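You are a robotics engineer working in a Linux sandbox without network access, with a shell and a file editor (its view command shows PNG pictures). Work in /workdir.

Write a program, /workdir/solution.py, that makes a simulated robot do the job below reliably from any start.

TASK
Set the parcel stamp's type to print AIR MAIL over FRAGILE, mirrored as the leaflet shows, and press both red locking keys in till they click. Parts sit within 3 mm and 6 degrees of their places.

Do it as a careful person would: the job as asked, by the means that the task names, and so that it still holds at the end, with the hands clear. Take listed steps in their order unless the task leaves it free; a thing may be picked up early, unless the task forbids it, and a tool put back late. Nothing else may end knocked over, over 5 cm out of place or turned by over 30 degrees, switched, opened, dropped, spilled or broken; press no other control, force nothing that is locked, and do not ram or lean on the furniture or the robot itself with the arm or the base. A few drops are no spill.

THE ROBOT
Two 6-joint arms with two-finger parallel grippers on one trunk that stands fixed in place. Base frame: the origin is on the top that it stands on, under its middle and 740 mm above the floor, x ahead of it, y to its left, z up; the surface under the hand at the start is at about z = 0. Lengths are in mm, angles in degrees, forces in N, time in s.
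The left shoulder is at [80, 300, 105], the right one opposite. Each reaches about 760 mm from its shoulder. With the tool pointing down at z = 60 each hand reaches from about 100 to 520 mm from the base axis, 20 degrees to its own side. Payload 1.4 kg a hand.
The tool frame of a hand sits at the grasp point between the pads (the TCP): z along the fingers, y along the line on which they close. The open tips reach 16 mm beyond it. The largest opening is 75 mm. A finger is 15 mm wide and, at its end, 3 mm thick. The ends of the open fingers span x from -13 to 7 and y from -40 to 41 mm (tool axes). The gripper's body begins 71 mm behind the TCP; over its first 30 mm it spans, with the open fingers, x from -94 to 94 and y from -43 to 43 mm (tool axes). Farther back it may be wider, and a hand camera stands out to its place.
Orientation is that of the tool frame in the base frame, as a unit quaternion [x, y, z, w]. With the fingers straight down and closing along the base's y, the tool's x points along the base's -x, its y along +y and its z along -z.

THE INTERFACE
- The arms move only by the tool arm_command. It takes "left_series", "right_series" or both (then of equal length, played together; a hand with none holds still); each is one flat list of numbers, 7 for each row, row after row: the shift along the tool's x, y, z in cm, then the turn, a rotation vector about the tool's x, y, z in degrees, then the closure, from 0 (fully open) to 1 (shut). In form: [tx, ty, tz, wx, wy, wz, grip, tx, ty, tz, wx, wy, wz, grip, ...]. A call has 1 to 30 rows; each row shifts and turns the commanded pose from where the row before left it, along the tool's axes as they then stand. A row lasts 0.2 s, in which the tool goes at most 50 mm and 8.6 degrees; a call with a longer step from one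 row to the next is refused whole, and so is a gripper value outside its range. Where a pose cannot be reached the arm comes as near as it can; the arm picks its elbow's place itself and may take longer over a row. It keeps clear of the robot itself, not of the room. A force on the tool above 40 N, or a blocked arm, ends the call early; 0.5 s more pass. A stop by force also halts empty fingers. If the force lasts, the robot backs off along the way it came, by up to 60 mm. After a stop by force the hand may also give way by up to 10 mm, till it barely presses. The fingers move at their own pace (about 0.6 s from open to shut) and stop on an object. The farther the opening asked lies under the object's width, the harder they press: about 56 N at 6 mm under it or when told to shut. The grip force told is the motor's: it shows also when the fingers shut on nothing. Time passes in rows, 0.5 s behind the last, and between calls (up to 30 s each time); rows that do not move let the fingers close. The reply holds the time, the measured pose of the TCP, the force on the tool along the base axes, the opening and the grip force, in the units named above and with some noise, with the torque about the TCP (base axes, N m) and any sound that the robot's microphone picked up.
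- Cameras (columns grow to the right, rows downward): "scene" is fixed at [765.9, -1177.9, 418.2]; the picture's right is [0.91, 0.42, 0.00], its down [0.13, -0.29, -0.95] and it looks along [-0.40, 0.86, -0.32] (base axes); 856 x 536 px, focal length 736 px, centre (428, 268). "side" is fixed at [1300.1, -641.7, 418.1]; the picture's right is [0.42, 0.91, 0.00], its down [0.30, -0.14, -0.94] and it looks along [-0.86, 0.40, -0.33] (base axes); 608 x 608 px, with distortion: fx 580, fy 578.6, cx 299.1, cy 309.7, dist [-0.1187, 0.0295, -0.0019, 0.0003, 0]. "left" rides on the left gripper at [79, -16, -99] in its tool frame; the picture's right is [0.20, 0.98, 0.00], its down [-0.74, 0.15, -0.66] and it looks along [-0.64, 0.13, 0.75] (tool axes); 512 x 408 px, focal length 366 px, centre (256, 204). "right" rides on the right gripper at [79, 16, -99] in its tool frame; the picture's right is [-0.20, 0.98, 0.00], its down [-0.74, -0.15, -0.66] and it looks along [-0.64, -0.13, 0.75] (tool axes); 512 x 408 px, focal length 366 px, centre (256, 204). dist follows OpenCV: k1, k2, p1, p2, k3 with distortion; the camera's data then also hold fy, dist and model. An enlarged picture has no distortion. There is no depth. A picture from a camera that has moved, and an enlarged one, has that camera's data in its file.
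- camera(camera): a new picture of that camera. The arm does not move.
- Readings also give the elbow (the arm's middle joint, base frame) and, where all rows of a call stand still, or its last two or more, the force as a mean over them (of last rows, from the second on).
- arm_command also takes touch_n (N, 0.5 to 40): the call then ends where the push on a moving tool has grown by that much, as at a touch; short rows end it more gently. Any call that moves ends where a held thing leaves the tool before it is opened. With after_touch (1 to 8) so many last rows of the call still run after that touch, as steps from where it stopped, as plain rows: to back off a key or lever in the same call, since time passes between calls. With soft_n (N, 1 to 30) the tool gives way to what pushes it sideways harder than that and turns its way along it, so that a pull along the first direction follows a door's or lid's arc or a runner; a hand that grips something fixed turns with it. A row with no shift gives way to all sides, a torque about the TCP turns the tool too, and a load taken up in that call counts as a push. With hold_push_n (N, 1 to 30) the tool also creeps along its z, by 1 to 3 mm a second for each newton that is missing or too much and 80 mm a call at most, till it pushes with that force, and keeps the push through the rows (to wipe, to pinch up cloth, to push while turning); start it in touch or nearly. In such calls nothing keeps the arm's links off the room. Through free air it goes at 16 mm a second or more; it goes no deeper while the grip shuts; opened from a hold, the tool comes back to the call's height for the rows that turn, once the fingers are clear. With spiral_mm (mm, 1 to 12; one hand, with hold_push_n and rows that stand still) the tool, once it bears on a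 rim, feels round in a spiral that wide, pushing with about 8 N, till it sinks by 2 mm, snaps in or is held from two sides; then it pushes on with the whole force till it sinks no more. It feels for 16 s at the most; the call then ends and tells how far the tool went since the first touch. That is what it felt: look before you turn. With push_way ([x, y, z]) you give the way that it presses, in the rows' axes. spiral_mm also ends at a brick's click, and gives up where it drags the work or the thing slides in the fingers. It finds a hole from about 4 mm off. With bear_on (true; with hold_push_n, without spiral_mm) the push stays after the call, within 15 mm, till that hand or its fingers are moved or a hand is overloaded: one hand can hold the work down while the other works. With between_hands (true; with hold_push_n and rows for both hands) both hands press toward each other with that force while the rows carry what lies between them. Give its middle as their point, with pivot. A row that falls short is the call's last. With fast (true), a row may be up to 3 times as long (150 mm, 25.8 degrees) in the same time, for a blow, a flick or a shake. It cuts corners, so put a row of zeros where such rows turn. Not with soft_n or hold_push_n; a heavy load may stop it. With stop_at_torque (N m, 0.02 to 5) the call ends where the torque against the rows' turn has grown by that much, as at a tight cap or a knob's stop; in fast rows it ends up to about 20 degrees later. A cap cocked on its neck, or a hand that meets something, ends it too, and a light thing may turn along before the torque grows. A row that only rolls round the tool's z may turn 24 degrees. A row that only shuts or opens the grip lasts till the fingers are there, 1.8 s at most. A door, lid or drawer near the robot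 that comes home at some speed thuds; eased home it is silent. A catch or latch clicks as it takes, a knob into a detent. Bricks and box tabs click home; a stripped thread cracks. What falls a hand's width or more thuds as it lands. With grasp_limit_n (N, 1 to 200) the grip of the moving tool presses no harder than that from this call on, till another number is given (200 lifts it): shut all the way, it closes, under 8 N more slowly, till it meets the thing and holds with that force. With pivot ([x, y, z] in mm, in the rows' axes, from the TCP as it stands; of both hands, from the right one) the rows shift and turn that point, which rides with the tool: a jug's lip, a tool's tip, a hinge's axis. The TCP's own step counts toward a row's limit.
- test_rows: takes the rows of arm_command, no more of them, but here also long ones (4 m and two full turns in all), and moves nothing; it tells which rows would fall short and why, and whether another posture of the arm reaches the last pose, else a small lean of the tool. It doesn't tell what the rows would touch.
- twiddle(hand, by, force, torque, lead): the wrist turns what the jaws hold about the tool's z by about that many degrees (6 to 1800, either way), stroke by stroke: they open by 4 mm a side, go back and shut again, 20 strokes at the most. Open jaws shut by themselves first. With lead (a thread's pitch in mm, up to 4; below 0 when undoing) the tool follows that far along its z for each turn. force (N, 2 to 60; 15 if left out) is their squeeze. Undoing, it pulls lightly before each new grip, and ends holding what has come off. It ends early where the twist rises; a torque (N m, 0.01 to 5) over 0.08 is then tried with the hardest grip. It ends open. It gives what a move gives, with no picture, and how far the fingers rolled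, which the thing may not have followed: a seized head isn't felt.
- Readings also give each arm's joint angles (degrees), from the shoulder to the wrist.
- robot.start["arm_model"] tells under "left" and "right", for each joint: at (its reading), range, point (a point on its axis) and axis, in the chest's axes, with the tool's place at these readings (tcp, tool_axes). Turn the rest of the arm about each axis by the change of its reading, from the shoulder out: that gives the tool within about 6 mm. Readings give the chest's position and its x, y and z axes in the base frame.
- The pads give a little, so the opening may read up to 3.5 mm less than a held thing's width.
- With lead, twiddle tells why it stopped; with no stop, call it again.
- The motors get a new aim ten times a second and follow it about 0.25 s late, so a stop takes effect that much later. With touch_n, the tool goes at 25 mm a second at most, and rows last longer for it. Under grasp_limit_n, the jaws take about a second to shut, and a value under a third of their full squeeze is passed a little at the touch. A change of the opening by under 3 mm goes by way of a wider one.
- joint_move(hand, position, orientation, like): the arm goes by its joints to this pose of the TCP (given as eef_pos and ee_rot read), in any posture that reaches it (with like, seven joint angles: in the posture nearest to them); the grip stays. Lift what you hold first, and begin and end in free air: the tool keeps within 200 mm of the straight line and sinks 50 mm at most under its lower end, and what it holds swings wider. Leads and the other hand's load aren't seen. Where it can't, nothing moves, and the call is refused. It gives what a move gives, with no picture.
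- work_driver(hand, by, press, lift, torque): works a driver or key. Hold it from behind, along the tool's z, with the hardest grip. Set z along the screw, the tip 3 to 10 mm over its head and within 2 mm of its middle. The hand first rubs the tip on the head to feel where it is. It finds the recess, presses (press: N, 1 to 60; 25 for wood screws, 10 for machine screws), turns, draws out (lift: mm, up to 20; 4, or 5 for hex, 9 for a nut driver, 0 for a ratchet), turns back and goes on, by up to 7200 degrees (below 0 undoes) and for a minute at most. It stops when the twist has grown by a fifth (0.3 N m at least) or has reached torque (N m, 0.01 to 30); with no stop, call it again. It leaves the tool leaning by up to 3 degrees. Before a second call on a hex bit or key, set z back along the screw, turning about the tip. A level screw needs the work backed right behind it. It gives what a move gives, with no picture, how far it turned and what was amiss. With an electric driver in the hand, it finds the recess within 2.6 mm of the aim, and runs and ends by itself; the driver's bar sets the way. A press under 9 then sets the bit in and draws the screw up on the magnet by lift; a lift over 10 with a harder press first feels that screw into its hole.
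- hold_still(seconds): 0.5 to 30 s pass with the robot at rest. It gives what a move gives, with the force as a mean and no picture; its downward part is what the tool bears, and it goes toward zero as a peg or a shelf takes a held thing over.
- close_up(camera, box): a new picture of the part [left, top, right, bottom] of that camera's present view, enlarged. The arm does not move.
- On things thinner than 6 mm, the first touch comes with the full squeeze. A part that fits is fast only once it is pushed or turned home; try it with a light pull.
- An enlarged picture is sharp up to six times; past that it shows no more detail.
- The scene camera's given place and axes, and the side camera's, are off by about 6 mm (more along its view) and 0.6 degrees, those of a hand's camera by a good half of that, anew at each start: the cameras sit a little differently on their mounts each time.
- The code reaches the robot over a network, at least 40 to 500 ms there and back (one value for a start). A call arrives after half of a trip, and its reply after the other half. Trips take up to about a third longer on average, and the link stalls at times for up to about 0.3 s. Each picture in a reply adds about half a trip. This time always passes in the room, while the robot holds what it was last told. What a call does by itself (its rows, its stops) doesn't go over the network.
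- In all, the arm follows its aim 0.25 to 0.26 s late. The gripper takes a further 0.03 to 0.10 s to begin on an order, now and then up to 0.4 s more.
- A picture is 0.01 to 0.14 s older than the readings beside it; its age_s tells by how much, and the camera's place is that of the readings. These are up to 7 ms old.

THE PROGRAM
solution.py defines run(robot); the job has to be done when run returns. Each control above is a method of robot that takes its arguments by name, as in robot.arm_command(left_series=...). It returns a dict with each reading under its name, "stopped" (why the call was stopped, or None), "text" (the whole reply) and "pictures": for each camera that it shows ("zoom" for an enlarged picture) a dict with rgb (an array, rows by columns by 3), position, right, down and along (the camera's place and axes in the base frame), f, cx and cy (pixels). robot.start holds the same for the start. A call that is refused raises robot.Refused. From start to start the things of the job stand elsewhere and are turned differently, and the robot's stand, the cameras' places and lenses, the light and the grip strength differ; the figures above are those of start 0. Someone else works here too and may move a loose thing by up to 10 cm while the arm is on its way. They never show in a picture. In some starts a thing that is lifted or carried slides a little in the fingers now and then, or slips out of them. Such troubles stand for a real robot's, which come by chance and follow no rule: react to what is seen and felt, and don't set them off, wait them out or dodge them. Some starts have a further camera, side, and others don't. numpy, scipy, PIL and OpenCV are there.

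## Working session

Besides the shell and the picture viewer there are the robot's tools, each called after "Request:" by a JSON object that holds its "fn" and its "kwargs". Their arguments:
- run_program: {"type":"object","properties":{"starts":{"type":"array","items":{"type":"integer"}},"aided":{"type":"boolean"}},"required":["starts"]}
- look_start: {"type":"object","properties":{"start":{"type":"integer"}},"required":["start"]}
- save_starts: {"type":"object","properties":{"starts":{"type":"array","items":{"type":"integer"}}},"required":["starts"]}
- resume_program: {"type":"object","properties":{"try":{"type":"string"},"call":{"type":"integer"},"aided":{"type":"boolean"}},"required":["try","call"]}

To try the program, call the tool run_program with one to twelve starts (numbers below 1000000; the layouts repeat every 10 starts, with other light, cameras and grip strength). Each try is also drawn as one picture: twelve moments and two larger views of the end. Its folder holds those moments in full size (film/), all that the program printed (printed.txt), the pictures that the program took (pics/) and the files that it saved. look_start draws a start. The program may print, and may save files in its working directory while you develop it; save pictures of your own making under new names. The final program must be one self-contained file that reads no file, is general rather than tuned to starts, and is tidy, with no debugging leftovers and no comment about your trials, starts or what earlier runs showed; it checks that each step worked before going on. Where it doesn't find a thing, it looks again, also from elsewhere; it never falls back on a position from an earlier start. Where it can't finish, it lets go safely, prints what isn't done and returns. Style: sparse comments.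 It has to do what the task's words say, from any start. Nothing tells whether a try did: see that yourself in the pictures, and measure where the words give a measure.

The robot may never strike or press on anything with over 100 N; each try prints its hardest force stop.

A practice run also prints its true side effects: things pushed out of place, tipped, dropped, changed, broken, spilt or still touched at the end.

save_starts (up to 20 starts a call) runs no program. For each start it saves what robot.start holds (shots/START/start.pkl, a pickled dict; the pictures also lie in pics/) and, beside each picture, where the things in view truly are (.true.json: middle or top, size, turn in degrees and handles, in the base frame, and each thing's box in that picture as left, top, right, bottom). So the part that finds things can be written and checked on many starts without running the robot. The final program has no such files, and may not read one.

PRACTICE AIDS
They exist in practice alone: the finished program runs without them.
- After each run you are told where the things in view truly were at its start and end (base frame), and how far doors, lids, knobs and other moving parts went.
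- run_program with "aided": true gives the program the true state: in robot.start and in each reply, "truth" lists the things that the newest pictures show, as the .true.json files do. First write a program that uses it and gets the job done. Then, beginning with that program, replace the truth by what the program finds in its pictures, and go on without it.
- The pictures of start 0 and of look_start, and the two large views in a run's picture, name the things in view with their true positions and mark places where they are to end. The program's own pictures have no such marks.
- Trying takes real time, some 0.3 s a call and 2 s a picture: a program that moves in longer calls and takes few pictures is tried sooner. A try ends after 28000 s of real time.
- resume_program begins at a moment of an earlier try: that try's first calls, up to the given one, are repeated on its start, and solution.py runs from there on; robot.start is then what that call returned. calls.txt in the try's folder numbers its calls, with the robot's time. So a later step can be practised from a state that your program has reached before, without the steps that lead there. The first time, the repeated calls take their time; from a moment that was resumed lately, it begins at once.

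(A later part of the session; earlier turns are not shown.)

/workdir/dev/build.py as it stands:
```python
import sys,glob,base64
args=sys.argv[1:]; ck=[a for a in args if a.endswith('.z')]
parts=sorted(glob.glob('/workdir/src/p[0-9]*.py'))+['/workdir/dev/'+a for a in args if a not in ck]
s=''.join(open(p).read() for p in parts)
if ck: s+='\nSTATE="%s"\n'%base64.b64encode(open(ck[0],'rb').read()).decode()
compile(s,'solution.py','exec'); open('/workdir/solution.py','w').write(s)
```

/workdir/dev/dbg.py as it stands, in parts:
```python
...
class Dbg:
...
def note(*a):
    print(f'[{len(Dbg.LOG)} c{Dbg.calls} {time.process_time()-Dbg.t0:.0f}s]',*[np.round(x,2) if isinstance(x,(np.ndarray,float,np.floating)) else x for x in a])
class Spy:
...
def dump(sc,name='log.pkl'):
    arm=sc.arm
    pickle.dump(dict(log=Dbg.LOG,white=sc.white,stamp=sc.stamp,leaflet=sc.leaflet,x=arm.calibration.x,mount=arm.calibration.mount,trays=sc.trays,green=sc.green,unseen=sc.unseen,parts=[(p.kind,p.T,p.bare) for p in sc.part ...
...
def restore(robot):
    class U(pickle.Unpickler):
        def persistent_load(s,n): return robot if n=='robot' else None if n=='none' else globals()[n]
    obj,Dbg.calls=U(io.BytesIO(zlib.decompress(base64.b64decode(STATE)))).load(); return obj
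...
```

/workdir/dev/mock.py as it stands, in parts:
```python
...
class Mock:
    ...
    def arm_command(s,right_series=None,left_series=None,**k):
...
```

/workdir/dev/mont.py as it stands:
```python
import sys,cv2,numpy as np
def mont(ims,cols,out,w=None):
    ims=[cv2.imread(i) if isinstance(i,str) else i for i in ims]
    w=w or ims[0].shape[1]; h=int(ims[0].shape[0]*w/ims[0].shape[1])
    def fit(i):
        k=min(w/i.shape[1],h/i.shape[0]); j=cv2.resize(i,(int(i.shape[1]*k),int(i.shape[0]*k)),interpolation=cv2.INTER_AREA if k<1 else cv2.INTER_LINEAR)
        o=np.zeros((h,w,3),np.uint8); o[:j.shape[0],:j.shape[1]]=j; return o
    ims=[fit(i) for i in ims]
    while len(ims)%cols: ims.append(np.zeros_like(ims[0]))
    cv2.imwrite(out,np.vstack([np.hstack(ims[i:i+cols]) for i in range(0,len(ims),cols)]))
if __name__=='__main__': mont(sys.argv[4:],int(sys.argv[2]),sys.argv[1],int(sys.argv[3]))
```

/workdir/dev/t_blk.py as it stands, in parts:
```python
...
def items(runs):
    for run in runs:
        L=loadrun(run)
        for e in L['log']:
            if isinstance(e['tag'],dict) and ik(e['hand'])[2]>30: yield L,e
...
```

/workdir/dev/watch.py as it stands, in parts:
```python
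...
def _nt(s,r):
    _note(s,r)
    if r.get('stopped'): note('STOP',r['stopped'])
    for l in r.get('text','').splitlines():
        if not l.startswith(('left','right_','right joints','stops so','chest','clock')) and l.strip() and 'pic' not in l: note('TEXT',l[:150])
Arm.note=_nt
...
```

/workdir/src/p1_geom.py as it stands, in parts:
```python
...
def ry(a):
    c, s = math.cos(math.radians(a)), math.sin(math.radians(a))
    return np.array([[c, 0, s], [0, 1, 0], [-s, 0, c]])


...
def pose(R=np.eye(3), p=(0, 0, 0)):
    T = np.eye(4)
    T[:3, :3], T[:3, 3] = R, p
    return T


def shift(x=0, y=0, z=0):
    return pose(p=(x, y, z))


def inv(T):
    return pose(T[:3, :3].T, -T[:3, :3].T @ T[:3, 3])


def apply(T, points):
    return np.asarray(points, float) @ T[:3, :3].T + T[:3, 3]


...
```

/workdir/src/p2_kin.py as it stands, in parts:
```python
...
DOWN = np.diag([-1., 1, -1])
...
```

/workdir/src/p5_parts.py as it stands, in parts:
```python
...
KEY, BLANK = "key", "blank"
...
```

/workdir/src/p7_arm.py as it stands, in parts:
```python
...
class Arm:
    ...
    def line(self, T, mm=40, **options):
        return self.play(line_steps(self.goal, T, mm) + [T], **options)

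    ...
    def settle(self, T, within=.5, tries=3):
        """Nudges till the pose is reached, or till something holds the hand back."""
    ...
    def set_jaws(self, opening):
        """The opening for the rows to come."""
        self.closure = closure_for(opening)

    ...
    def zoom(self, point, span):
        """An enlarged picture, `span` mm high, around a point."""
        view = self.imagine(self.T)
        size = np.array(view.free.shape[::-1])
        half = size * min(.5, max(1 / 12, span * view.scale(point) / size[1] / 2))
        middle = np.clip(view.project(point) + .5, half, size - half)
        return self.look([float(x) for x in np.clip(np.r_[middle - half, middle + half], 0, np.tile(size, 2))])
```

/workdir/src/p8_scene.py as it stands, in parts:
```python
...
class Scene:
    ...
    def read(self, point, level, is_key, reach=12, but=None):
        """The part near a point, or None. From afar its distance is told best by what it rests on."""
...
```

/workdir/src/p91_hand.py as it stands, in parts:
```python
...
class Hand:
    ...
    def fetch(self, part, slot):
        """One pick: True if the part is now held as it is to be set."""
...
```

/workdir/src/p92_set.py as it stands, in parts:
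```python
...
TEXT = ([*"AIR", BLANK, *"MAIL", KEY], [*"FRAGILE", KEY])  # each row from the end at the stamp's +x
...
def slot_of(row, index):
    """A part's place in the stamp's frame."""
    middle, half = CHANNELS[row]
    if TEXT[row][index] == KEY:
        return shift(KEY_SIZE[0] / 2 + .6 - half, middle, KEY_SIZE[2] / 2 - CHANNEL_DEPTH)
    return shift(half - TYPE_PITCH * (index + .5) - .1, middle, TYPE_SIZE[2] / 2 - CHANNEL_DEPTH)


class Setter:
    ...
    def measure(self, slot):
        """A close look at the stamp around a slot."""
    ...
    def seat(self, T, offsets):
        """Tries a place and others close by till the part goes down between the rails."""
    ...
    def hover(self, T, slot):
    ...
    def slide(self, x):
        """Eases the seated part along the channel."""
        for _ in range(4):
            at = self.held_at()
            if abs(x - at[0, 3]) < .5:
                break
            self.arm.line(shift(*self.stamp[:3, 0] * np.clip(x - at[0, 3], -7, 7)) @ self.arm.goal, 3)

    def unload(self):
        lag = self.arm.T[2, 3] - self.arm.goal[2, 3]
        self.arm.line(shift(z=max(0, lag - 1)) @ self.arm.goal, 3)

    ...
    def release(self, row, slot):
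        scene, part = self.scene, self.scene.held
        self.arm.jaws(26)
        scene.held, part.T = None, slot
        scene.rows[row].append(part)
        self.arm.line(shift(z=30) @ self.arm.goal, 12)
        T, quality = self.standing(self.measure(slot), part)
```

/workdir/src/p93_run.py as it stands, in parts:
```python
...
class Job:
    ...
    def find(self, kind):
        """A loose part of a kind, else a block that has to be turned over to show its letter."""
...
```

View /workdir/runs/024_start0/film.png

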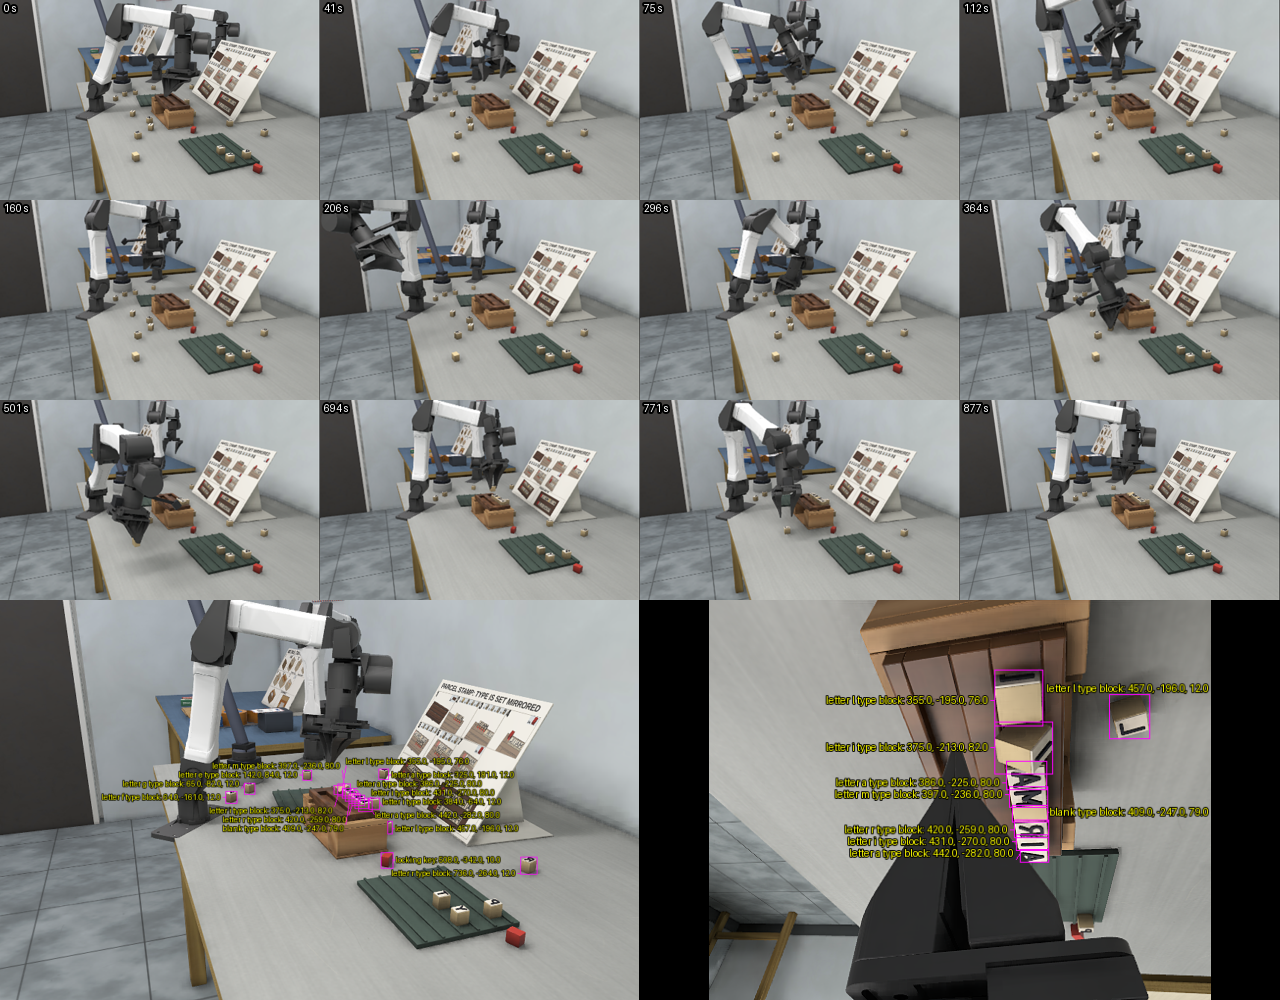

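```bash
cd /workdir; for r in 018 019 020 021 022; do echo == $r; grep -i -n "key\|click" runs/${r}_start0/printed.txt | head -8 | cut -c1-170; tail -12 runs/${r}_start0/printed.txt | cut -c1-150; done; ls v | head -50; ls start0/pics
```

```text
== 018
11:[2 c189 3s] plan key final=True p12>12 o36 e2.0
12:[3 c191 4s] reread True key@[516, -351, 2] z+ yaw177 -8.3
13:[4 c192 4s] plan key final=True p12>12 o36 e1.4
14:[5 c194 5s] reread True key@[512, -349, 7] z+ yaw176 -3.1
15:[6 c195 5s] plan key final=True p12>12 o36 e2.0
16:[7 c198 6s] reread True key@[514, -350, 6] z+ yaw177 -4.1
88:[9 c264 9s] ! set_key the part does not go into the channel
95:    st.set_key(1)
  File "solution.py", line 1719, in run
    st.set_key(1)
    ~~~~~~~~~~^^^
  File "solution.py", line 1694, in g
    try: r=f(s,*a,**k)
           ~^^^^^^^^^^
  File "solution.py", line 1645, in set_key
    self.seat(slot, [(x, y) for x in (0, 1, 2) for y in (0, -1.8, 1.8)], rail - error)
    ~~~~~~~~~^^^^^^^^^^^^^^^^^^^^^^^^^^^^^^^^^^^^^^^^^^^^^^^^^^^^^^^^^^^^^^^^^^^^^^^^^
  File "solution.py", line 1589, in seat
    raise Setback("the part does not go into the channel")
<run_path>.Setback: the part does not go into the channel
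== 019
1:[0 c189 0s] plan key final=True p12>12 o36 e2.0
2:[1 c191 1s] reread True key@[510, -348, 9] z+ yaw176 -0.9
3:[2 c192 1s] plan key final=True p12>12 o36 e2.0
4:[3 c195 2s] reread True key@[509, -347, 10] z+ yaw177 -0.0
34:[7 c224 6s] standing key [ 1.   1.5 -0. ] [-0. -0.  0.] 0.29
right_wrist_torque: [-0.25, 0.18, -0.04]
right_opening: 18.9
right_grasp_force: 56.6
right_joint angles: [14.0, 1.2, 0.0, 109.4, 63.2, 98.1, 59.1]
right_elbow: [84.7, -294.4, 372.8]
right joints allow a turn about the tool's z of: [50.0, -190.0]
chest position: [0.0, -0.0, 104.9]
chest axes: [[1.0, 0.0, 0.0004], [0.0, 1.0, -0.0003], [-0.0004, 0.0003, 1.0]]
[6 c220 4s] check_hold 1.74 18.9 [-1.3 -0.1 17.4] [ 1.  1. 88.]
[7 c224 5s] measure 0.83 [ 385.8 -254.6   76.9] -46.51
[7 c224 6s] standing key [ 1.   1.5 -0. ] [-0. -0.  0.] 0.29
[7 c224 6s] (array([ 0.98432014,  1.49714738, -0.01690877]), np.float64(0.29246022484519263))
== 020
33:[6 c234 3s] standing key [0.3 0.3 0. ] [-0. -0.  0.] 0.68
left_eef_pos: [64.8, 470.0, 149.7]
left_ee_rot: [-0.694, 0.719, -0.03, -0.033]
left_wrist_force: [0.1, 0.3, -1.1]
left_wrist_torque: [-0.01, 0.01, 0.0]
left_opening: 75.1
left_grasp_force: 0.0
left_joint angles: [-88.3, -7.9, 0.0, 107.4, 85.6, 90.1, -0.2]
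left_elbow: [58.9, 283.6, 366.9
[5 c231 2s] None [-56.1 -20.3   0.2] -6.61 [-3. -3. 15.] {} []
[6 c234 3s] measure 0.83 [ 385.7 -254.    76.8] -46.44
[6 c234 3s] standing key [0.3 0.3 0. ] [-0. -0.  0.] 0.68
[6 c234 3s] (array([0.28593807, 0.27350318, 0.0073019 ]), np.float64(0.680834250016646))
== 021
1571:[315 c1029 726s] find key key@[509, -345, 14] z+ yaw176
1572:[315 c1029 726s] plan key final=True p6>6 o36 e1.7
1576:[316 c1032 727s] reread True key@[509, -346, 10] z+ yaw177 -0.3
1577:[317 c1033 727s] plan key final=True p6>6 o36 e1.8
1582:[318 c1036 728s] reread True key@[509, -346, 10] z+ yaw177 0.3
1693:[321 c1088 731s] standing key [ 0.6 -0.8  0. ] [ 0. -1.  0.] 0.65
[320 c1083 730s] TEXT stops so far: 1, the hardest at 40 N
[320 c1084 730s] TEXT right joints allow a turn about the tool's z of: [50.0, -190.0]
[320 c1084 730s] TEXT stops so far: 1, the hardest at 40 N
[320 c1085 730s] TEXT right joints allow a turn about the tool's z of: [50.0, -190.0]
[320 c1085 730s] TEXT stops so far: 1, the hardest at 40 N
[320 c1085 730s] press_home False [-4.1 -2.7  3.2]
[320 c1086 730s] TEXT right joints allow a turn about the tool's z of: [50.0, -190.0]
[320 c1086 730s] TEXT stops so far: 1, the hardest at 40 N
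[320 c1087 730s] TEXT right joints allow a turn about the tool's z of: [50.0, -190.0]
[320 c1087 730s] TEXT stops so far: 1, the hardest at 40 N
[321 c1088 731s] measure 0.8 [ 384.5 -254.    76.9] -46.75
[321 c1088 731s] standing key [ 0.6 -0.8  0. ] [ 0. -1.  0.] 0.65
== 022
1:dict_keys(['stopped', 'text', 'right hand would fall short', 'pictures']) right hand would fall short: row 11, 12 (row 11: the arm would meet the robot's body; short by
2:dict_keys(['stopped', 'text', 'every row is in reach', 'pictures']) every row is in reach
dict_keys(['stopped', 'text', 'right hand would fall short', 'pictures']) right hand would fall short: row 11, 12 (row 11: the arm would meet the robo
dict_keys(['stopped', 'text', 'every row is in reach', 'pictures']) every row is in reach
a.png
b.png
sc0.png
sc1.png
sc2.png
000_left.json
000_left.png
000_right.json
000_right.png
000_scene.json
000_scene.png
000_side.json
000_side.png
```

```bash
cd /workdir; cat runs/019_start0/printed.txt | head -34 | cut -c1-170; echo; cat runs/020_start0/printed.txt | cut -c1-170 | head -40; sed -n 1583,1693p runs/021_start0/printed.txt | grep -v TEXT | cut -c1-150; cat dev/e1[5-7].py | head -60; cat dev/lib.py dev/pics.py
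```

```text
[0 c189 0s] plan key final=True p12>12 o36 e2.0
[1 c191 1s] reread True key@[510, -348, 9] z+ yaw176 -0.9
[2 c192 1s] plan key final=True p12>12 o36 e2.0
[3 c195 2s] reread True key@[509, -347, 10] z+ yaw177 -0.0
[4 c201 2s] check_hold 1.82 18.9 [-1.1 -0.  17. ] [ 2. -0. 88.]
[5 c204 4s] measure 0.84 [ 385.5 -254.3   77. ] -46.43
[5 c204 4s] check_hold 1.75 18.9 [-1.7 -0.1 17.8] [-1. -0. 88.]
[5 c208 4s] None [-57.  -19.   11.7] 9.47 [-0. -1.  1.] {} []
[5 c209 4s] None [-56.9 -19.7   9.9] 7.47 [2. 0. 2.] {} []
[5 c210 4s] None [-56.9 -19.7   8.1] 5.47 [0. 1. 2.] {} []
[5 c211 4s] None [-56.9 -19.7   7.3] 3.47 [2. 1. 9.] {} []
[5 c212 4s] None [-57.1 -19.5   6.6] 1.47 [ 2. -1. 15.] {} []
[5 c213 4s] None [-57.  -19.6   6.3] -0.53 [ 1.  0. 18.] {} []
[5 c214 4s] None [-57.4 -19.7   5.7] -2.53 [ 0.  0. 23.] {} []
[5 c215 4s] None [-57.6 -19.7   4.6] -4.53 [-1. -1. 24.] {} []
[5 c216 4s] None [-58.2 -20.5   2.7] -6.53 [-0. -1. 24.] {} []
[5 c217 4s] None [-58.2 -20.8   1.6] -8.53 [-0. -1. 26.] {} []
[5 c218 4s] None [-57.8 -21.    1.1] -10.53 [-0. -0. 32.] {} []
[5 c219 4s] None [-58.2 -20.7   0.8] -12.53 [ 0. -1. 37.] {} []
w: [58.9, 283.6, 366.9]
right_eef_pos: [328.1, -218.7, 93.9]
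right_ee_rot: [0.385, 0.919, -0.025, 0.086]
right_wrist_force: [0.5, -1.4, 37.2]
right_wrist_torque: [-0.25, 0.18, -0.04]
right_opening: 18.9
right_grasp_force: 56.6
right_joint angles: [14.0, 1.2, 0.0, 109.4, 63.2, 98.1, 59.1]
right_elbow: [84.7, -294.4, 372.8]
right joints allow a turn about the tool's z of: [50.0, -190.0]
chest position: [0.0, -0.0, 104.9]
chest axes: [[1.0, 0.0, 0.0004], [0.0, 1.0, -0.0003], [-0.0004, 0.0003, 1.0]]
[6 c220 4s] check_hold 1.74 18.9 [-1.3 -0.1 17.4] [ 1.  1. 88.]
[7 c224 5s] measure 0.83 [ 385.8 -254.6   76.9] -46.51
[7 c224 6s] standing key [ 1.   1.5 -0. ] [-0. -0.  0.] 0.29

[1 c204 2s] measure 0.84 [ 385.8 -254.7   76.9] -46.44
[1 c204 2s] check_hold 1.78 19.0 [-1.8 -0.2 18. ] [-1. -0. 88.]
[1 c206 2s] None [-52.7 -20.1  13.2] 11.22 [ 2.  1. -0.] {} []
[2 c208 2s] None [-52.3 -19.5  11.7] 9.22 [ 1. -0.  1.] {} []
[2 c209 2s] None [-52.6 -19.7   9.5] 7.22 [2. 1. 2.] {} []
[2 c210 2s] None [-52.5 -20.2   7.9] 5.22 [1. 0. 2.] {} []
[2 c211 2s] None [-52.2 -19.6   6.9] 3.22 [-0.  0.  1.] {} []
[2 c212 2s] None [-53.1 -20.3   4.2] 1.22 [ 0. -1.  2.] {} []
[2 c213 2s] None [-53.5 -21.    1.4] -0.78 [-0.  0.  2.] {} []
[3 c215 2s] None [-53.9 -20.8   1.6] 0.41 [1. 1. 1.] {} []
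[3 c219 2s] slide -56.8 [-56.  -20.3   1.8]
[3 c219 2s] None [-56.  -20.3   1.8] 0.41 [ 4. -1.  2.] {} []
[4 c221 2s] None [-56.  -20.3   1.5] -1.59 [ 5. -0.  4.] {} []
[4 c222 2s] None [-56.  -20.3   1. ] -3.59 [ 3. -2. 10.] {} []
[4 c223 2s] None [-56.2 -20.4   0.2] -5.59 [ 0. -2. 15.] {} []
[4 c224 2s] None [-56.2 -20.4  -0.1] -7.59 [ 1. -3. 18.] {} []
[4 c225 2s] None [-56.3 -20.6  -0.5] -9.59 [ 1. -2. 22.] {} []
[4 c226 2s] None [-56.6 -21.3  -2.2] -11.59 [-0. -3. 24.] {} []
[4 c227 2s] None [-57.1 -22.2  -4.2] -13.59 [-1. -3. 26.] {} []
[4 c228 2s] None [-57.4 -22.2  -5.2] -15.59 [ 0. -3. 30.] {} []
[4 c229 2s] None [-57.4 -22.3  -5.5] -17.59 [ 1. -2. 34.] {} []
clock: 450.5
left_eef_pos: [64.8, 470.0, 149.7]
left_ee_rot: [-0.694, 0.719, -0.03, -0.033]
left_wrist_force: [0.1, 0.3, -1.1]
left_wrist_torque: [-0.01, 0.01, 0.0]
left_opening: 75.1
left_grasp_force: 0.0
left_joint angles: [-88.3, -7.9, 0.0, 107.4, 85.6, 90.1, -0.2]
left_elbow: [58.9, 283.6, 366.9
[5 c231 2s] None [-56.1 -20.3   0.2] -6.61 [-3. -3. 15.] {} []
[6 c234 3s] measure 0.83 [ 385.7 -254.    76.8] -46.44
[6 c234 3s] standing key [0.3 0.3 0. ] [-0. -0.  0.] 0.68
[6 c234 3s] (array([0.28593807, 0.27350318, 0.0073019 ]), np.float64(0.680834250016646))
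[319 c1042 728s] check_hold 1.82 19.1 [-3.7 -0.2 17.5] [ 1.  0. 89.]
[320 c1045 730s] measure 0.82 [ 384.3 -255.7   73.9] -46.49
[320 c1045 730s] check_hold 1.69 19.1 [-3.4  0.1 17.5] [-4.  0. 86.]
[320 c1049 730s] press [-64.4  20. ] h 6.9 [-64.8  20. ] F 14.9
[320 c1054 730s] press [-63.5  20. ] h 6.25 [-64.8  19.9] F 15.9
[320 c1060 730s] press [-64.   18.2] h 5.93 [-64.1  18.7] F 15.8
[320 c1066 730s] press [-64.   21.8] h 5.6 [-65.3  20.3] F 14.4
[320 c1070 730s] press [-62.6  20. ] h 5.57 [-64.1  19.8] F 12.4
[320 c1076 730s] press [-65.6  20. ] h 5.27 [-65.2  19.9] F 10.9
[320 c1077 730s] slide -65.0 [-65.3  20.2   4.6]
[320 c1085 730s] press_home False [-4.1 -2.7  3.2]
[321 c1088 731s] measure 0.8 [ 384.5 -254.    76.9] -46.75
[321 c1088 731s] standing key [ 0.6 -0.8  0. ] [ 0. -1.  0.] 0.65
def run(robot):
    robot=Spy(robot); h=restore(robot); sc=getattr(h,'scene',h); arm=sc.arm; Dbg.LOG=[]; sc.rows=[[],[]]; h=Hand(sc)
    arm.open_view.screen=None; arm.calibration.mount=shift(y=.8)@arm.calibration.mount
    _line=Arm.line
    def ln(s,T,*a,**k):
        r=_line(s,T,*a,**k); note('   line',r,apply(arm.T,TIP).round(1),apply(arm.goal,TIP).round(1),arm.force.round()); return r
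    Arm.line=ln
    try:
        for p in sorted(sc.parts,key=lambda p:-norm(p.place-BASE))[:2]:
            note(pdesc(p)); T,way=h.plan_drag(p); note(ik(T).round(),way)
            h.drag(p); note(pdesc(p)); arm.steady(); arm.look(); sc.reread(p)
    finally: dump(sc)
def run(robot):
    robot=Spy(robot); sc=restore(robot); sc=getattr(sc,'scene',sc); arm=sc.arm; Dbg.LOG=[]; sc.rows=[[],[]]; sc.focus=None; arm.clicks=0
    arm.open_view.screen=None; arm.calibration.mount=shift(y=.8)@arm.calibration.mount
    for p in sc.parts: p.looks=0
    j=Job.__new__(Job); j.arm=arm; j.scene=sc; j.hand=Hand(sc); j.setter=Setter(j.hand); j.resurveys=0
    try:
        while len(sc.rows[0])<9: j.fill(0)
    finally: dump(sc)
def run(robot):
    arm=Arm(robot); arm.park_left(); arm.line(polar(20,300,200,5)); rng=np.random.default_rng(1); B=robot_boxes(); out=[]
    n=0
    while n<260:
        place=np.array([rng.uniform(40,190),rng.uniform(-330,110),10.]); g=Grasp(Part('A',pose(p=place)),rz(rng.uniform(0,360))[:,0],rng.uniform(-25,45),0,2)
        if min(arm.slack(g.T),arm.slack(shift(z=130)@g.T))<2: continue
        q=ik(g.T); c=Boxes(B,-50).clearance(q,hand_balls(75))
        if not -3<c<32: continue
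        n+=1
        path=[arm.aim]+[fk(x) for x in np.linspace(ik(arm.aim),ik(shift(z=130)@g.T),9)[1:]]+[shift(z=z)@g.T for z in (90,50,20,0)]
        try: r=robot.test_rows(right_series=series(path,0))
        except robot.Refused as e: print('ref',e); continue
        out.append((g.T,r['text']))
        if n<3: print(r.keys(),r['text'])
    pickle.dump(out,open('probe.pkl','wb'))
import glob,pickle,json,sys,time,os
for _f in sorted(glob.glob('/workdir/src/p[0-9]*.py')): exec(compile(open(_f).read(),_f,'exec'))
from util import load,dataset
from mont import mont
np.set_printoptions(precision=2,suppress=True,linewidth=170)
def rgb(v): return np.clip(np.exp(v.log)-10,0,255).astype(np.uint8)
def show(v,T,S,col=(0,255,0),im=None,k=1):
    im=cv2.resize(rgb(v),None,fx=k,fy=k,interpolation=cv2.INTER_CUBIC) if im is None else im
    for a,b,*_ in S:
        P=apply(T,[a,b])
        if ((P-v.eye)@v.T[:3,2]).min()<10: continue
        p,q=(v.project(P)+.5)*k-.5
        if max(abs(p).max(),abs(q).max())<1e4: cv2.line(im,tuple((p*16).astype(int)),tuple((q*16).astype(int)),col,1,cv2.LINE_AA,4)
    return im
def box_lines(sz):
    h=np.array(sz)/2; S=[]
    for i in range(3):
        for u in (-1,1):
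            for v in (-1,1): S.append([np.roll([-1,u,v],i)*h,np.roll([1,u,v],i)*h])
    return np.array(S)
def out(ims,cols,w=None,name='a'): mont([np.ascontiguousarray(i[:,:,::-1]) for i in ims],cols,f'/workdir/v/{name}.png',w)
def mask_hand(v,cal,grow=4):
    T=v.T@inv(cal.mount)
    for h in finger_hulls(v.opening)+[corners((-94,-43,-84),(7,43,-64))]: v.hide(apply(T,h),grow)
def loadrun(run):
    L=pickle.load(open(run+'/log.pkl','rb')); F=[f for f in sorted(glob.glob(run+'/pics/*.png'),key=lambda f:int(f.split('/')[-1].split('_')[0])) if '/000_' not in f]
    if len(F)==len(L['log'])+1: F=F[1:]
    assert len(F)==len(L['log']),(len(F),len(L['log']))
    for e,f in zip(L['log'],F): e['file']=f
    return L
def mkview(e,T=None):
    v=View(load(e['file']),e['open']); v.T=e['T'] if T is None else T; v.hand=v.T@inv(e['T'])@e['hand']
    for hull in finger_hulls(v.opening)+[corners((-94,-43,-84),(7,43,-64))]: v.hide(apply(v.hand,hull),3*v.f/366)
    return v
import sys,glob,cv2
from mont import mont
run=sys.argv[1]; F=[f for f in sorted(glob.glob(f'/workdir/runs/{run}*/pics/*.png'),key=lambda f:int(f.split('/')[-1].split('_')[0])) if '/000_' not in f]
idx=[]
for a in sys.argv[2].split(','):
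    idx+=list(range(int(a.split(':')[0]),int(a.split(':')[1])+1)) if ':' in a else [int(a)]
ims=[]
for i in idx:
    im=cv2.imread(F[i-1 if i>0 else i]); cv2.putText(im,str(i),(4,22),0,.8,(0,0,255),2); ims.append(im)
cols=int(sys.argv[3]) if len(sys.argv)>3 else 3
mont(ims,cols,'/workdir/v/a.png',int(sys.argv[4]) if len(sys.argv)>4 else None)
```

View /workdir/start0/pics/000_scene.png

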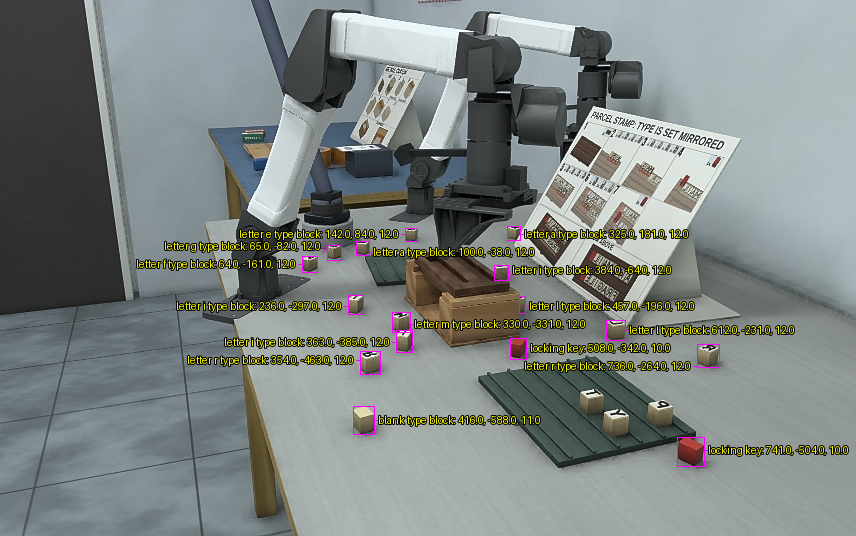

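```bash
cd /workdir; for r in 002_start5 003_start9 004_start0 005_start0; do echo $r $(ls runs/$r/pics/*.png | wc -l); done; cd dev; python3 pics.py 004_start0 1:12 4 300
```

```text
002_start5 4
003_start9 12
004_start0 5
005_start0 26Traceback (most recent call last):
  File "/workdir/dev/pics.py", line 9, in <module>
    im=cv2.imread(F[i-1 if i>0 else i]); cv2.putText(im,str(i),(4,22),0,.8,(0,0,255),2); ims.append(im)
                  ~^^^^^^^^^^^^^^^^^^^
IndexError: list index out of range
```

View /workdir/v/a.png

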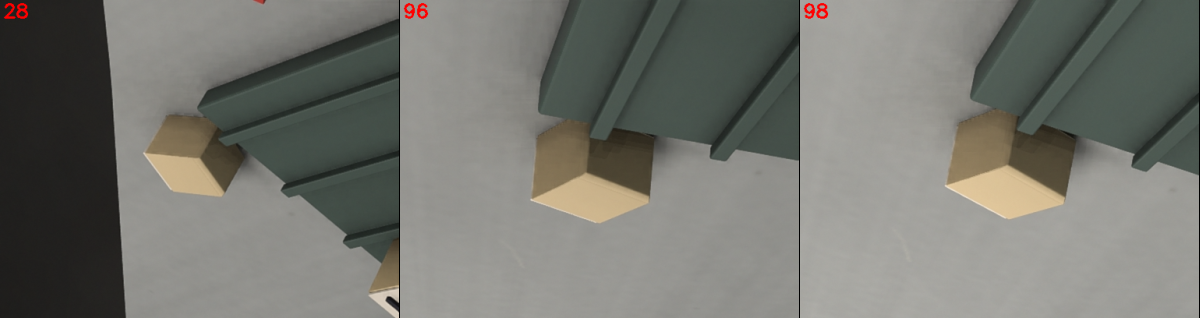

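```bash
cd /workdir; ls runs/002_start5/pics runs/003_start9/pics runs/004_start0/pics | grep png; cd dev; python3 - <<'E'
import glob,cv2
from mont import mont
F=sorted(glob.glob('/workdir/runs/00[23]*/pics/*zoom.png'))
print(len(F))
mont([cv2.imread(f) for f in F[:12]],4,'/workdir/v/a.png',320)
E
```

```text
000_left.png
000_right.png
000_scene.png
000_side.png
000_left.png
000_right.png
000_scene.png
000_side.png
001_zoom.png
002_zoom.png
003_zoom.png
004_zoom.png
005_zoom.png
006_zoom.png
007_zoom.png
008_right.png
000_left.png
000_right.png
000_scene.png
000_side.png
056_right.png
7
```

View /workdir/v/a.png

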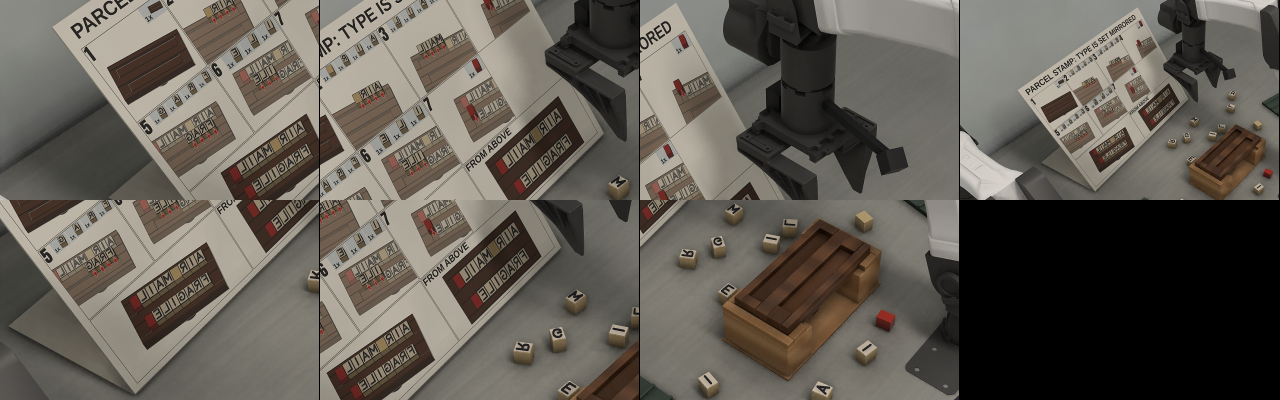

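```bash
cd /workdir/dev; python3 - <<'E'
import glob,cv2
from mont import mont
F=sorted(glob.glob('/workdir/runs/003*/pics/*zoom.png'))
a=cv2.imread(F[1]); b=cv2.imread(F[2]); c=cv2.imread(F[5]); print(a.shape)
def z(im,x0,y0,x1,y1): return cv2.resize(im[y0:y1,x0:x1],(640,480),interpolation=cv2.INTER_CUBIC)
mont([z(a,300,130,540,310),z(b,20,70,260,300),z(c,330,30,660,280),z(a,0,0,400,300)],2,'/workdir/v/a.png',640)
E
```

```text
(536, 856, 3)
```

View /workdir/v/a.png

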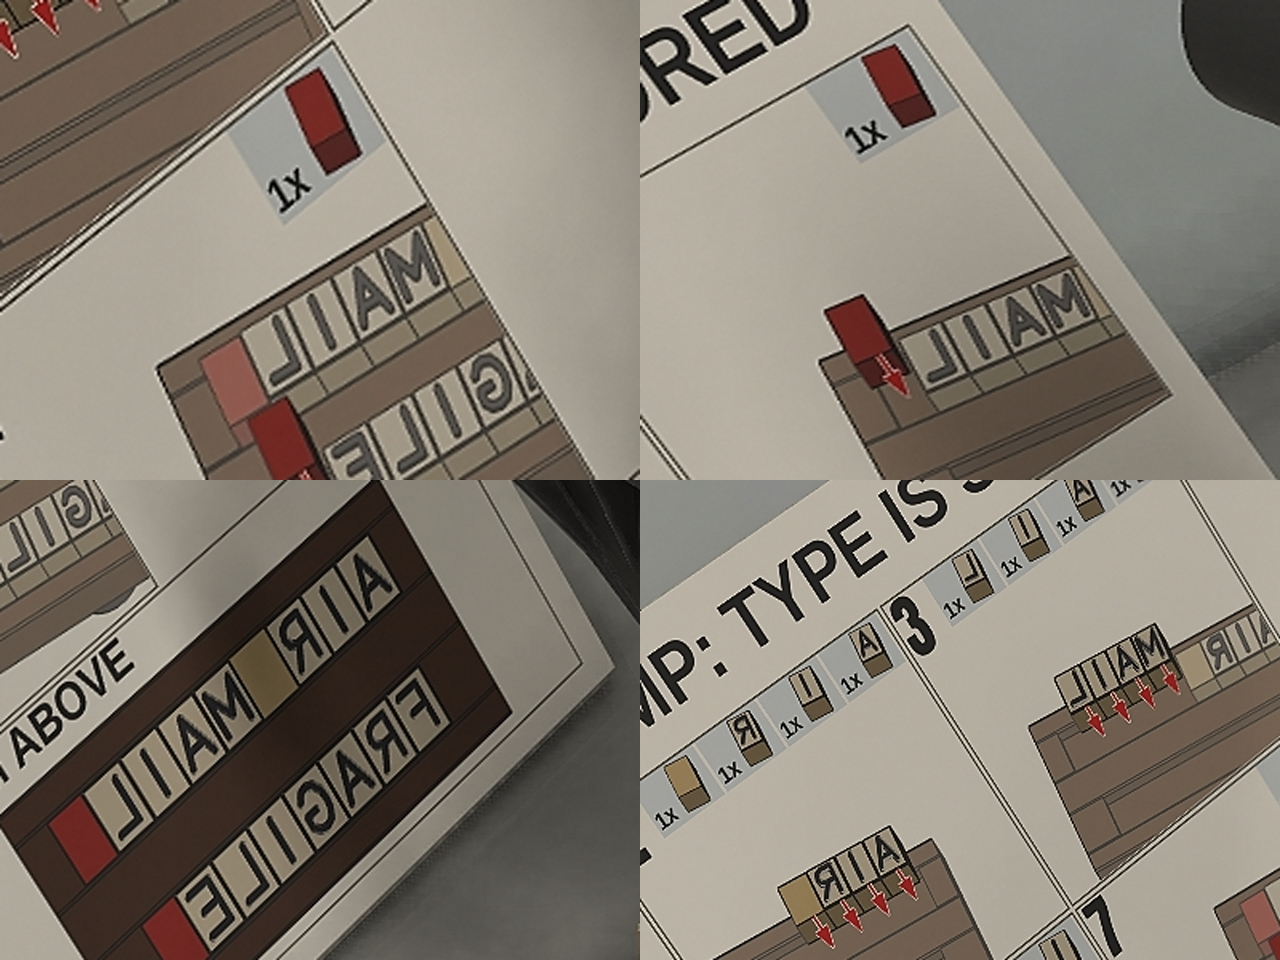

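```bash
cd /workdir/dev; cat > e20.py <<'E'
def truth(st,word='key'):
    out=[]
    for t in Dbg.truth if isinstance(Dbg.truth,list) else Dbg.truth.get('things',[]):
        s=str(t)
        if word in s: out.append({k:v for k,v in t.items() if k!='box'})
    return out
def top_press(j,row,hold=False):
    sc,arm,st=j.scene,j.arm,j.setter
    slot=slot_of(row,len(TEXT[row])-1)
    def log(r=None): note(r,apply(inv(st.stamp)@arm.T,(7,0,16)).round(1),apply(inv(st.stamp)@arm.goal,(7,0,16))[2],arm.force.round(),arm.clicks)
    def look(): arm.zoom(apply(st.stamp,slot[:3,3]+(8,0,8)),70); note(truth(st))
    heard=arm.clicks
    def tool():
        R=st.stamp[:3,:3]@DOWN@ry(-15); top=apply(st.stamp,slot[:3,3]+(-1,0,10)); return pose(R,top-R@(7,0,16))
    arm.set_jaws(0); arm.line(shift(z=14)@tool(),8); st.measure(slot); arm.settle(shift(z=6)@tool()); log(); look(); light=arm.goal
    if hold:
        arm.line(shift(z=-9)@arm.goal,3); log()
        r=arm.robot.arm_command(right_series=[0,0,0,0,0,0,1]*30,hold_push_n=30); arm.note(r); print(r['text'][-900:]); arm.aim=arm.told; log()
    else:
        for k in range(14):
            r=arm.line(shift(z=-2.5)@arm.goal,2.5); log(r)
            if arm.clicks>heard or r or arm.force[2]>34: break
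    look(); arm.line(light,5); log(); arm.line(shift(z=20)@arm.goal); look()
    return arm.clicks>heard
def put_key(j,row,push):
    sc,arm,st=j.scene,j.arm,j.setter
    slot=slot_of(row,len(TEXT[row])-1)
    while not j.hand.fetch(j.find(KEY),sc.stamp@slot): pass
    st.hover(shift(4)@slot,slot); st.seat(shift(4)@slot,[(0,y) for y in (0,-1.8,1.8)]); st.unload(); st.slide(slot[0,3]-push); 
    arm.zoom(apply(st.stamp,slot[:3,3]+(8,0,8)),70); note(truth(st))
    st.release(row,slot)
def run(robot):
    robot=Spy(robot); j=restore(robot); sc=j.scene; arm=j.arm; st=j.setter; Dbg.LOG=[]
    try:
        put_key(j,1,1.5)
        print(str(Dbg.truth)[:1500])
        ok=top_press(j,1) or top_press(j,1,True)
        note('ALONE',ok)
    finally: dump(sc)
E
sed -i "s/'stops so','chest'/'right joints','stops so','chest'/" watch.py
python3 build.py dbg.py watch.py e20.py ../runs/023_start0/ck_0153.z; sed -n 150,154p ../runs/023_start0/calls.txt
```

```text
150 259.4 s test_rows
151 266.2 s arm_command
152 268.9 s arm_command
153 269.1 s camera
154 271.0 s test_rows
```

Request:
{"fn": "resume_program", "kwargs": {"try": "023_start0", "call": 153, "aided": true}}

```text
start 0: the program crashed; ended at 273 s after 6 calls; force stops 0; side effects: none; picture: runs/025_start0/film.png
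truly, at the start (base frame, mm): letter a type block middle [100.0, -38.0, 12.0], turned -82.0 degrees; letter a type block middle [325.0, 181.0, 12.0], turned 74.0 degrees; letter i type block middle [236.0, -297.0, 12.0], turned 5.0 degrees; letter i type block middle [384.0, -64.0, 12.0], turned 125.0 degrees; letter i type block middle [363.0, -385.0, 12.0], turned 8.0 degrees; letter r type block middle [736.0, -264.0, 12.0], turned -28.0 degrees; letter r type block middle [354.0, -463.0, 12.0], turned 149.0 degrees; blank type block middle [416.0, -588.0, 11.0], turned -126.0 degrees; letter m type block middle [330.0, -331.0, 12.0], turned 155.0 degrees; letter l type block middle [457.0, -196.0, 12.0], turned -30.0 degrees; letter l type block middle [612.0, -231.0, 12.0], turned -49.0 degrees; letter f type block middle [64.0, -161.0, 12.0], turned -7.0 degrees; letter g type block middle [65.0, -82.0, 12.0], turned -13.0 degrees; letter e type block middle [142.0, 84.0, 12.0], turned -81.0 degrees; locking key middle [508.0, -342.0, 10.0], turned -2.0 degrees; locking key middle [741.0, -504.0, 10.0], turned -115.0 degrees
truly, at the end (base frame, mm): letter a type block middle [100.0, -38.0, 12.0], turned -82.0 degrees; letter i type block middle [236.0, -297.0, 12.0], turned 5.0 degrees; letter i type block middle [384.0, -64.0, 12.0], turned 125.0 degrees; letter i type block middle [363.0, -385.0, 12.0], turned 8.0 degrees; letter r type block middle [736.0, -264.0, 12.0], turned -28.0 degrees; letter r type block middle [354.0, -463.0, 12.0], turned 149.0 degrees; blank type block middle [416.0, -588.0, 11.0], turned -126.0 degrees; letter m type block middle [330.0, -331.0, 12.0], turned 155.0 degrees; letter l type block middle [457.0, -196.0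, 12.0], turned -30.0 degrees; letter l type block middle [612.0, -231.0, 12.0], turned -49.0 degrees; letter f type block middle [64.0, -161.0, 12.0], turned -7.0 degrees; letter g type block middle [65.0, -82.0, 12.0], turned -13.0 degrees; letter e type block middle [142.0, 84.0, 12.0], turned -81.0 degrees; locking key middle [573.0, -308.0, 10.0], turned 0.0 degrees; locking key middle [741.0, -504.0, 10.0], turned -115.0 degrees; parcel stamp middle [385.0, -251.0, 42.0], turned -45.0 degrees
[0 c153 0s] find key key@[514, -350, 10] z+ yaw-3
[0 c154 0s] plan key final=True p16>16 o36 e2.0
[1 c157 1s] reread False key@[514, -350, 10] z+ yaw-3 0.0
[1 c157 1s] lose key@[514, -350, 10] z+ yaw-3
Traceback (most recent call last):
  File "solution.py", line 2013, in run
    put_key(j,1,1.5)
    ~~~~~~~^^^^^^^^^
  File "solution.py", line 2006, in put_key
    while not j.hand.fetch(j.find(KEY),sc.stamp@slot): pass
              ~~~~~~~~~~~~^^^^^^^^^^^^^^^^^^^^^^^^^^^
  File "solution.py", line 1647, in fetch
    grasp = self.approach(part, slot)
  File "solution.py", line 1525, in approach
    self.find_again(part)
    ~~~~~~~~~~~~~~~^^^^^^
  File "solution.py", line 1511, in find_again
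    raise Setback("the part is not where it was")
<run_path>.Setback: the part is not where it was
```

```bash
cd /workdir/dev; python3 - <<'E'
s=open('e20.py').read()
s=s.replace("    while not j.hand.fetch(j.find(KEY),sc.stamp@slot): pass\n","""    for _ in range(8):
        try:
            if j.hand.fetch(j.find(KEY),sc.stamp@slot): break
        except Setback as e: note('SB',e)
""")
open('e20.py','w').write(s)
E
python3 build.py dbg.py watch.py e20.py ../runs/023_start0/ck_0153.z
```

```text
(no output)
```

Request:
{"fn": "resume_program", "kwargs": {"try": "023_start0", "call": 153, "aided": true}}

```text
start 0: the program ran to its end; ended at 356 s after 75 calls; force stops 1, the hardest at 44 N; side effects: none; picture: runs/026_start0/film.png
truly, at the start (base frame, mm): letter a type block middle [100.0, -38.0, 12.0], turned -82.0 degrees; letter a type block middle [325.0, 181.0, 12.0], turned 74.0 degrees; letter i type block middle [236.0, -297.0, 12.0], turned 5.0 degrees; letter i type block middle [384.0, -64.0, 12.0], turned 125.0 degrees; letter i type block middle [363.0, -385.0, 12.0], turned 8.0 degrees; letter r type block middle [736.0, -264.0, 12.0], turned -28.0 degrees; letter r type block middle [354.0, -463.0, 12.0], turned 149.0 degrees; blank type block middle [416.0, -588.0, 11.0], turned -126.0 degrees; letter m type block middle [330.0, -331.0, 12.0], turned 155.0 degrees; letter l type block middle [457.0, -196.0, 12.0], turned -30.0 degrees; letter l type block middle [612.0, -231.0, 12.0], turned -49.0 degrees; letter f type block middle [64.0, -161.0, 12.0], turned -7.0 degrees; letter g type block middle [65.0, -82.0, 12.0], turned -13.0 degrees; letter e type block middle [142.0, 84.0, 12.0], turned -81.0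 degrees; locking key middle [508.0, -342.0, 10.0], turned -2.0 degrees; locking key middle [741.0, -504.0, 10.0], turned -115.0 degrees
truly, at the end (base frame, mm): letter a type block middle [100.0, -38.0, 12.0], turned -82.0 degrees; letter a type block middle [325.0, 181.0, 12.0], turned 74.0 degrees; letter i type block middle [236.0, -297.0, 12.0], turned 5.0 degrees; letter i type block middle [384.0, -64.0, 12.0], turned 125.0 degrees; letter i type block middle [363.0, -385.0, 12.0], turned 8.0 degrees; letter r type block middle [736.0, -264.0, 12.0], turned -28.0 degrees; letter r type block middle [354.0, -463.0, 12.0], turned 149.0 degrees; blank type block middle [416.0, -588.0, 11.0], turned -126.0 degrees; letter m type block middle [330.0, -331.0, 12.0], turned 155.0 degrees; letter l type block middle [457.0, -196.0, 12.0], turned -30.0 degrees; letter l type block middle [612.0, -231.0, 12.0], turned -49.0 degrees; letter f type block middle [64.0, -161.0, 12.0], turned -7.0 degrees; letter g type block middle [65.0, -82.0, 12.0], turned -13.0 degrees; letter e type block middle [142.0, 84.0, 12.0], turned -81.0 degrees; locking key middle [332.0, -224.0, 78.0], turned -45.0 degrees; locking key middle [741.0, -504.0, 10.0], turned -115.0 degrees
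yaw': -115.0, 'tilt': 0, 'foot_top_z': [0.0, 20.0]}]
[15 c214 11s] None [-58.  -21.2  12.5] 17.9 [-3. -2.  1.] 0
[16 c216 12s] [{'name': 'locking key', 'centre': [332.0, -224.0, 78.0], 'size': [14.0, 20.0, 20.0], 'yaw': -45.0, 'tilt': 0, 'foot_top_z': [68.0, 88.0]}, {'name': 'locking key', 'centre': [741.0, -504.0, 10.0], 'size': [14.0, 20.0, 20.0], 'yaw': -115.0, 'tilt': 0, 'foot_top_z': [0.0, 20.0]}]
[17 c218 12s] measure 0.73 [ 385.8 -254.2   75.9] -46.5
[17 c221 12s] None [-57.7 -19.5  17.7] 24.61 [ 1. -1. -2.] 0
[18 c222 12s] [{'name': 'locking key', 'centre': [332.0, -224.0, 78.0], 'size': [14.0, 20.0, 20.0], 'yaw': -45.0, 'tilt': 0, 'foot_top_z': [68.0, 88.0]}, {'name': 'locking key', 'centre': [741.0, -504.0, 10.0], 'size': [14.0, 20.0, 20.0], 'yaw': -115.0, 'tilt': 0, 'foot_top_z': [0.0, 20.0]}]
[18 c223 12s] None [-58.5 -20.1  12.9] 15.61 [ 2. -1. 11.] 0
clock: 352.3
left_eef_pos: [65.4, 469.8, 149.2]
left_ee_rot: [-0.694, 0.719, -0.03, -0.032]
left_wrist_force: [0.1, 0.5, -0.5]
left_mean force: [0.07, -0.08, 0.1]
left_wrist_torque: [0.02, -0.03, 0.01]
left_opening: 75.1
left_grasp_force: 0.1
left_joint angles: [-88.1, -8.0, 0.0, 107.6, 85.5, 90.1, 0.0]
left_elbow: [59.4, 283.9, 367.5]
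right_eef_pos: [332.6, -225.6, 98.3]
right_ee_rot: [0.388, 0.914, -0.036, 0.116]
right_wrist_force: [-4.5, -0.8, 30.7]
right_mean force: [-3.08, 0.21, 30.43]
right_wrist_torque: [-0.1, 0.07, -0.06]
right_opening: 0.0
right_grasp_force: 0.0
right_joint angles: [14.4, -0.2, 0.0, 109.8, 62.3, 101.4, 59.6]
right_elbow: [78.7, -292.5, 367.7]
right joints allow a turn about the tool's z of: [50.0, -190.0]
chest position: [0.0, -0.0, 104.9]
chest axes: [[1.0, 0.0, 0.0004], [0.0, 1.0, -0.0002], [-0.0004, 0.0002, 1.0]]
stops so far: 1, the hardest at 44 N
[18 c224 12s] None [-57.9 -22.3   6.6] 6.6 [-4. -1. 31.] 0
[19 c225 12s] [{'name': 'locking key', 'centre': [332.0, -224.0, 78.0], 'size': [14.0, 20.0, 20.0], 'yaw': -45.0, 'tilt': 0, 'foot_top_z': [68.0, 88.0]}, {'name': 'locking key', 'centre': [741.0, -504.0, 10.0], 'size': [14.0, 20.0, 20.0], 'yaw': -115.0, 'tilt': 0, 'foot_top_z': [0.0, 20.0]}]
[19 c226 12s] None [-55.4 -17.2  14.9] 24.61 [-2. -2.  1.] 0
[20 c228 12s] [{'name': 'locking key', 'centre': [332.0, -224.0, 78.0], 'size': [14.0, 20.0, 20.0], 'yaw': -45.0, 'tilt': 0, 'foot_top_z': [68.0, 88.0]}, {'name': 'locking key', 'centre': [741.0, -504.0, 10.0], 'size': [14.0, 20.0, 20.0], 'yaw': -115.0, 'tilt': 0, 'foot_top_z': [0.0, 20.0]}]
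[20 c228 12s] ALONE False
```

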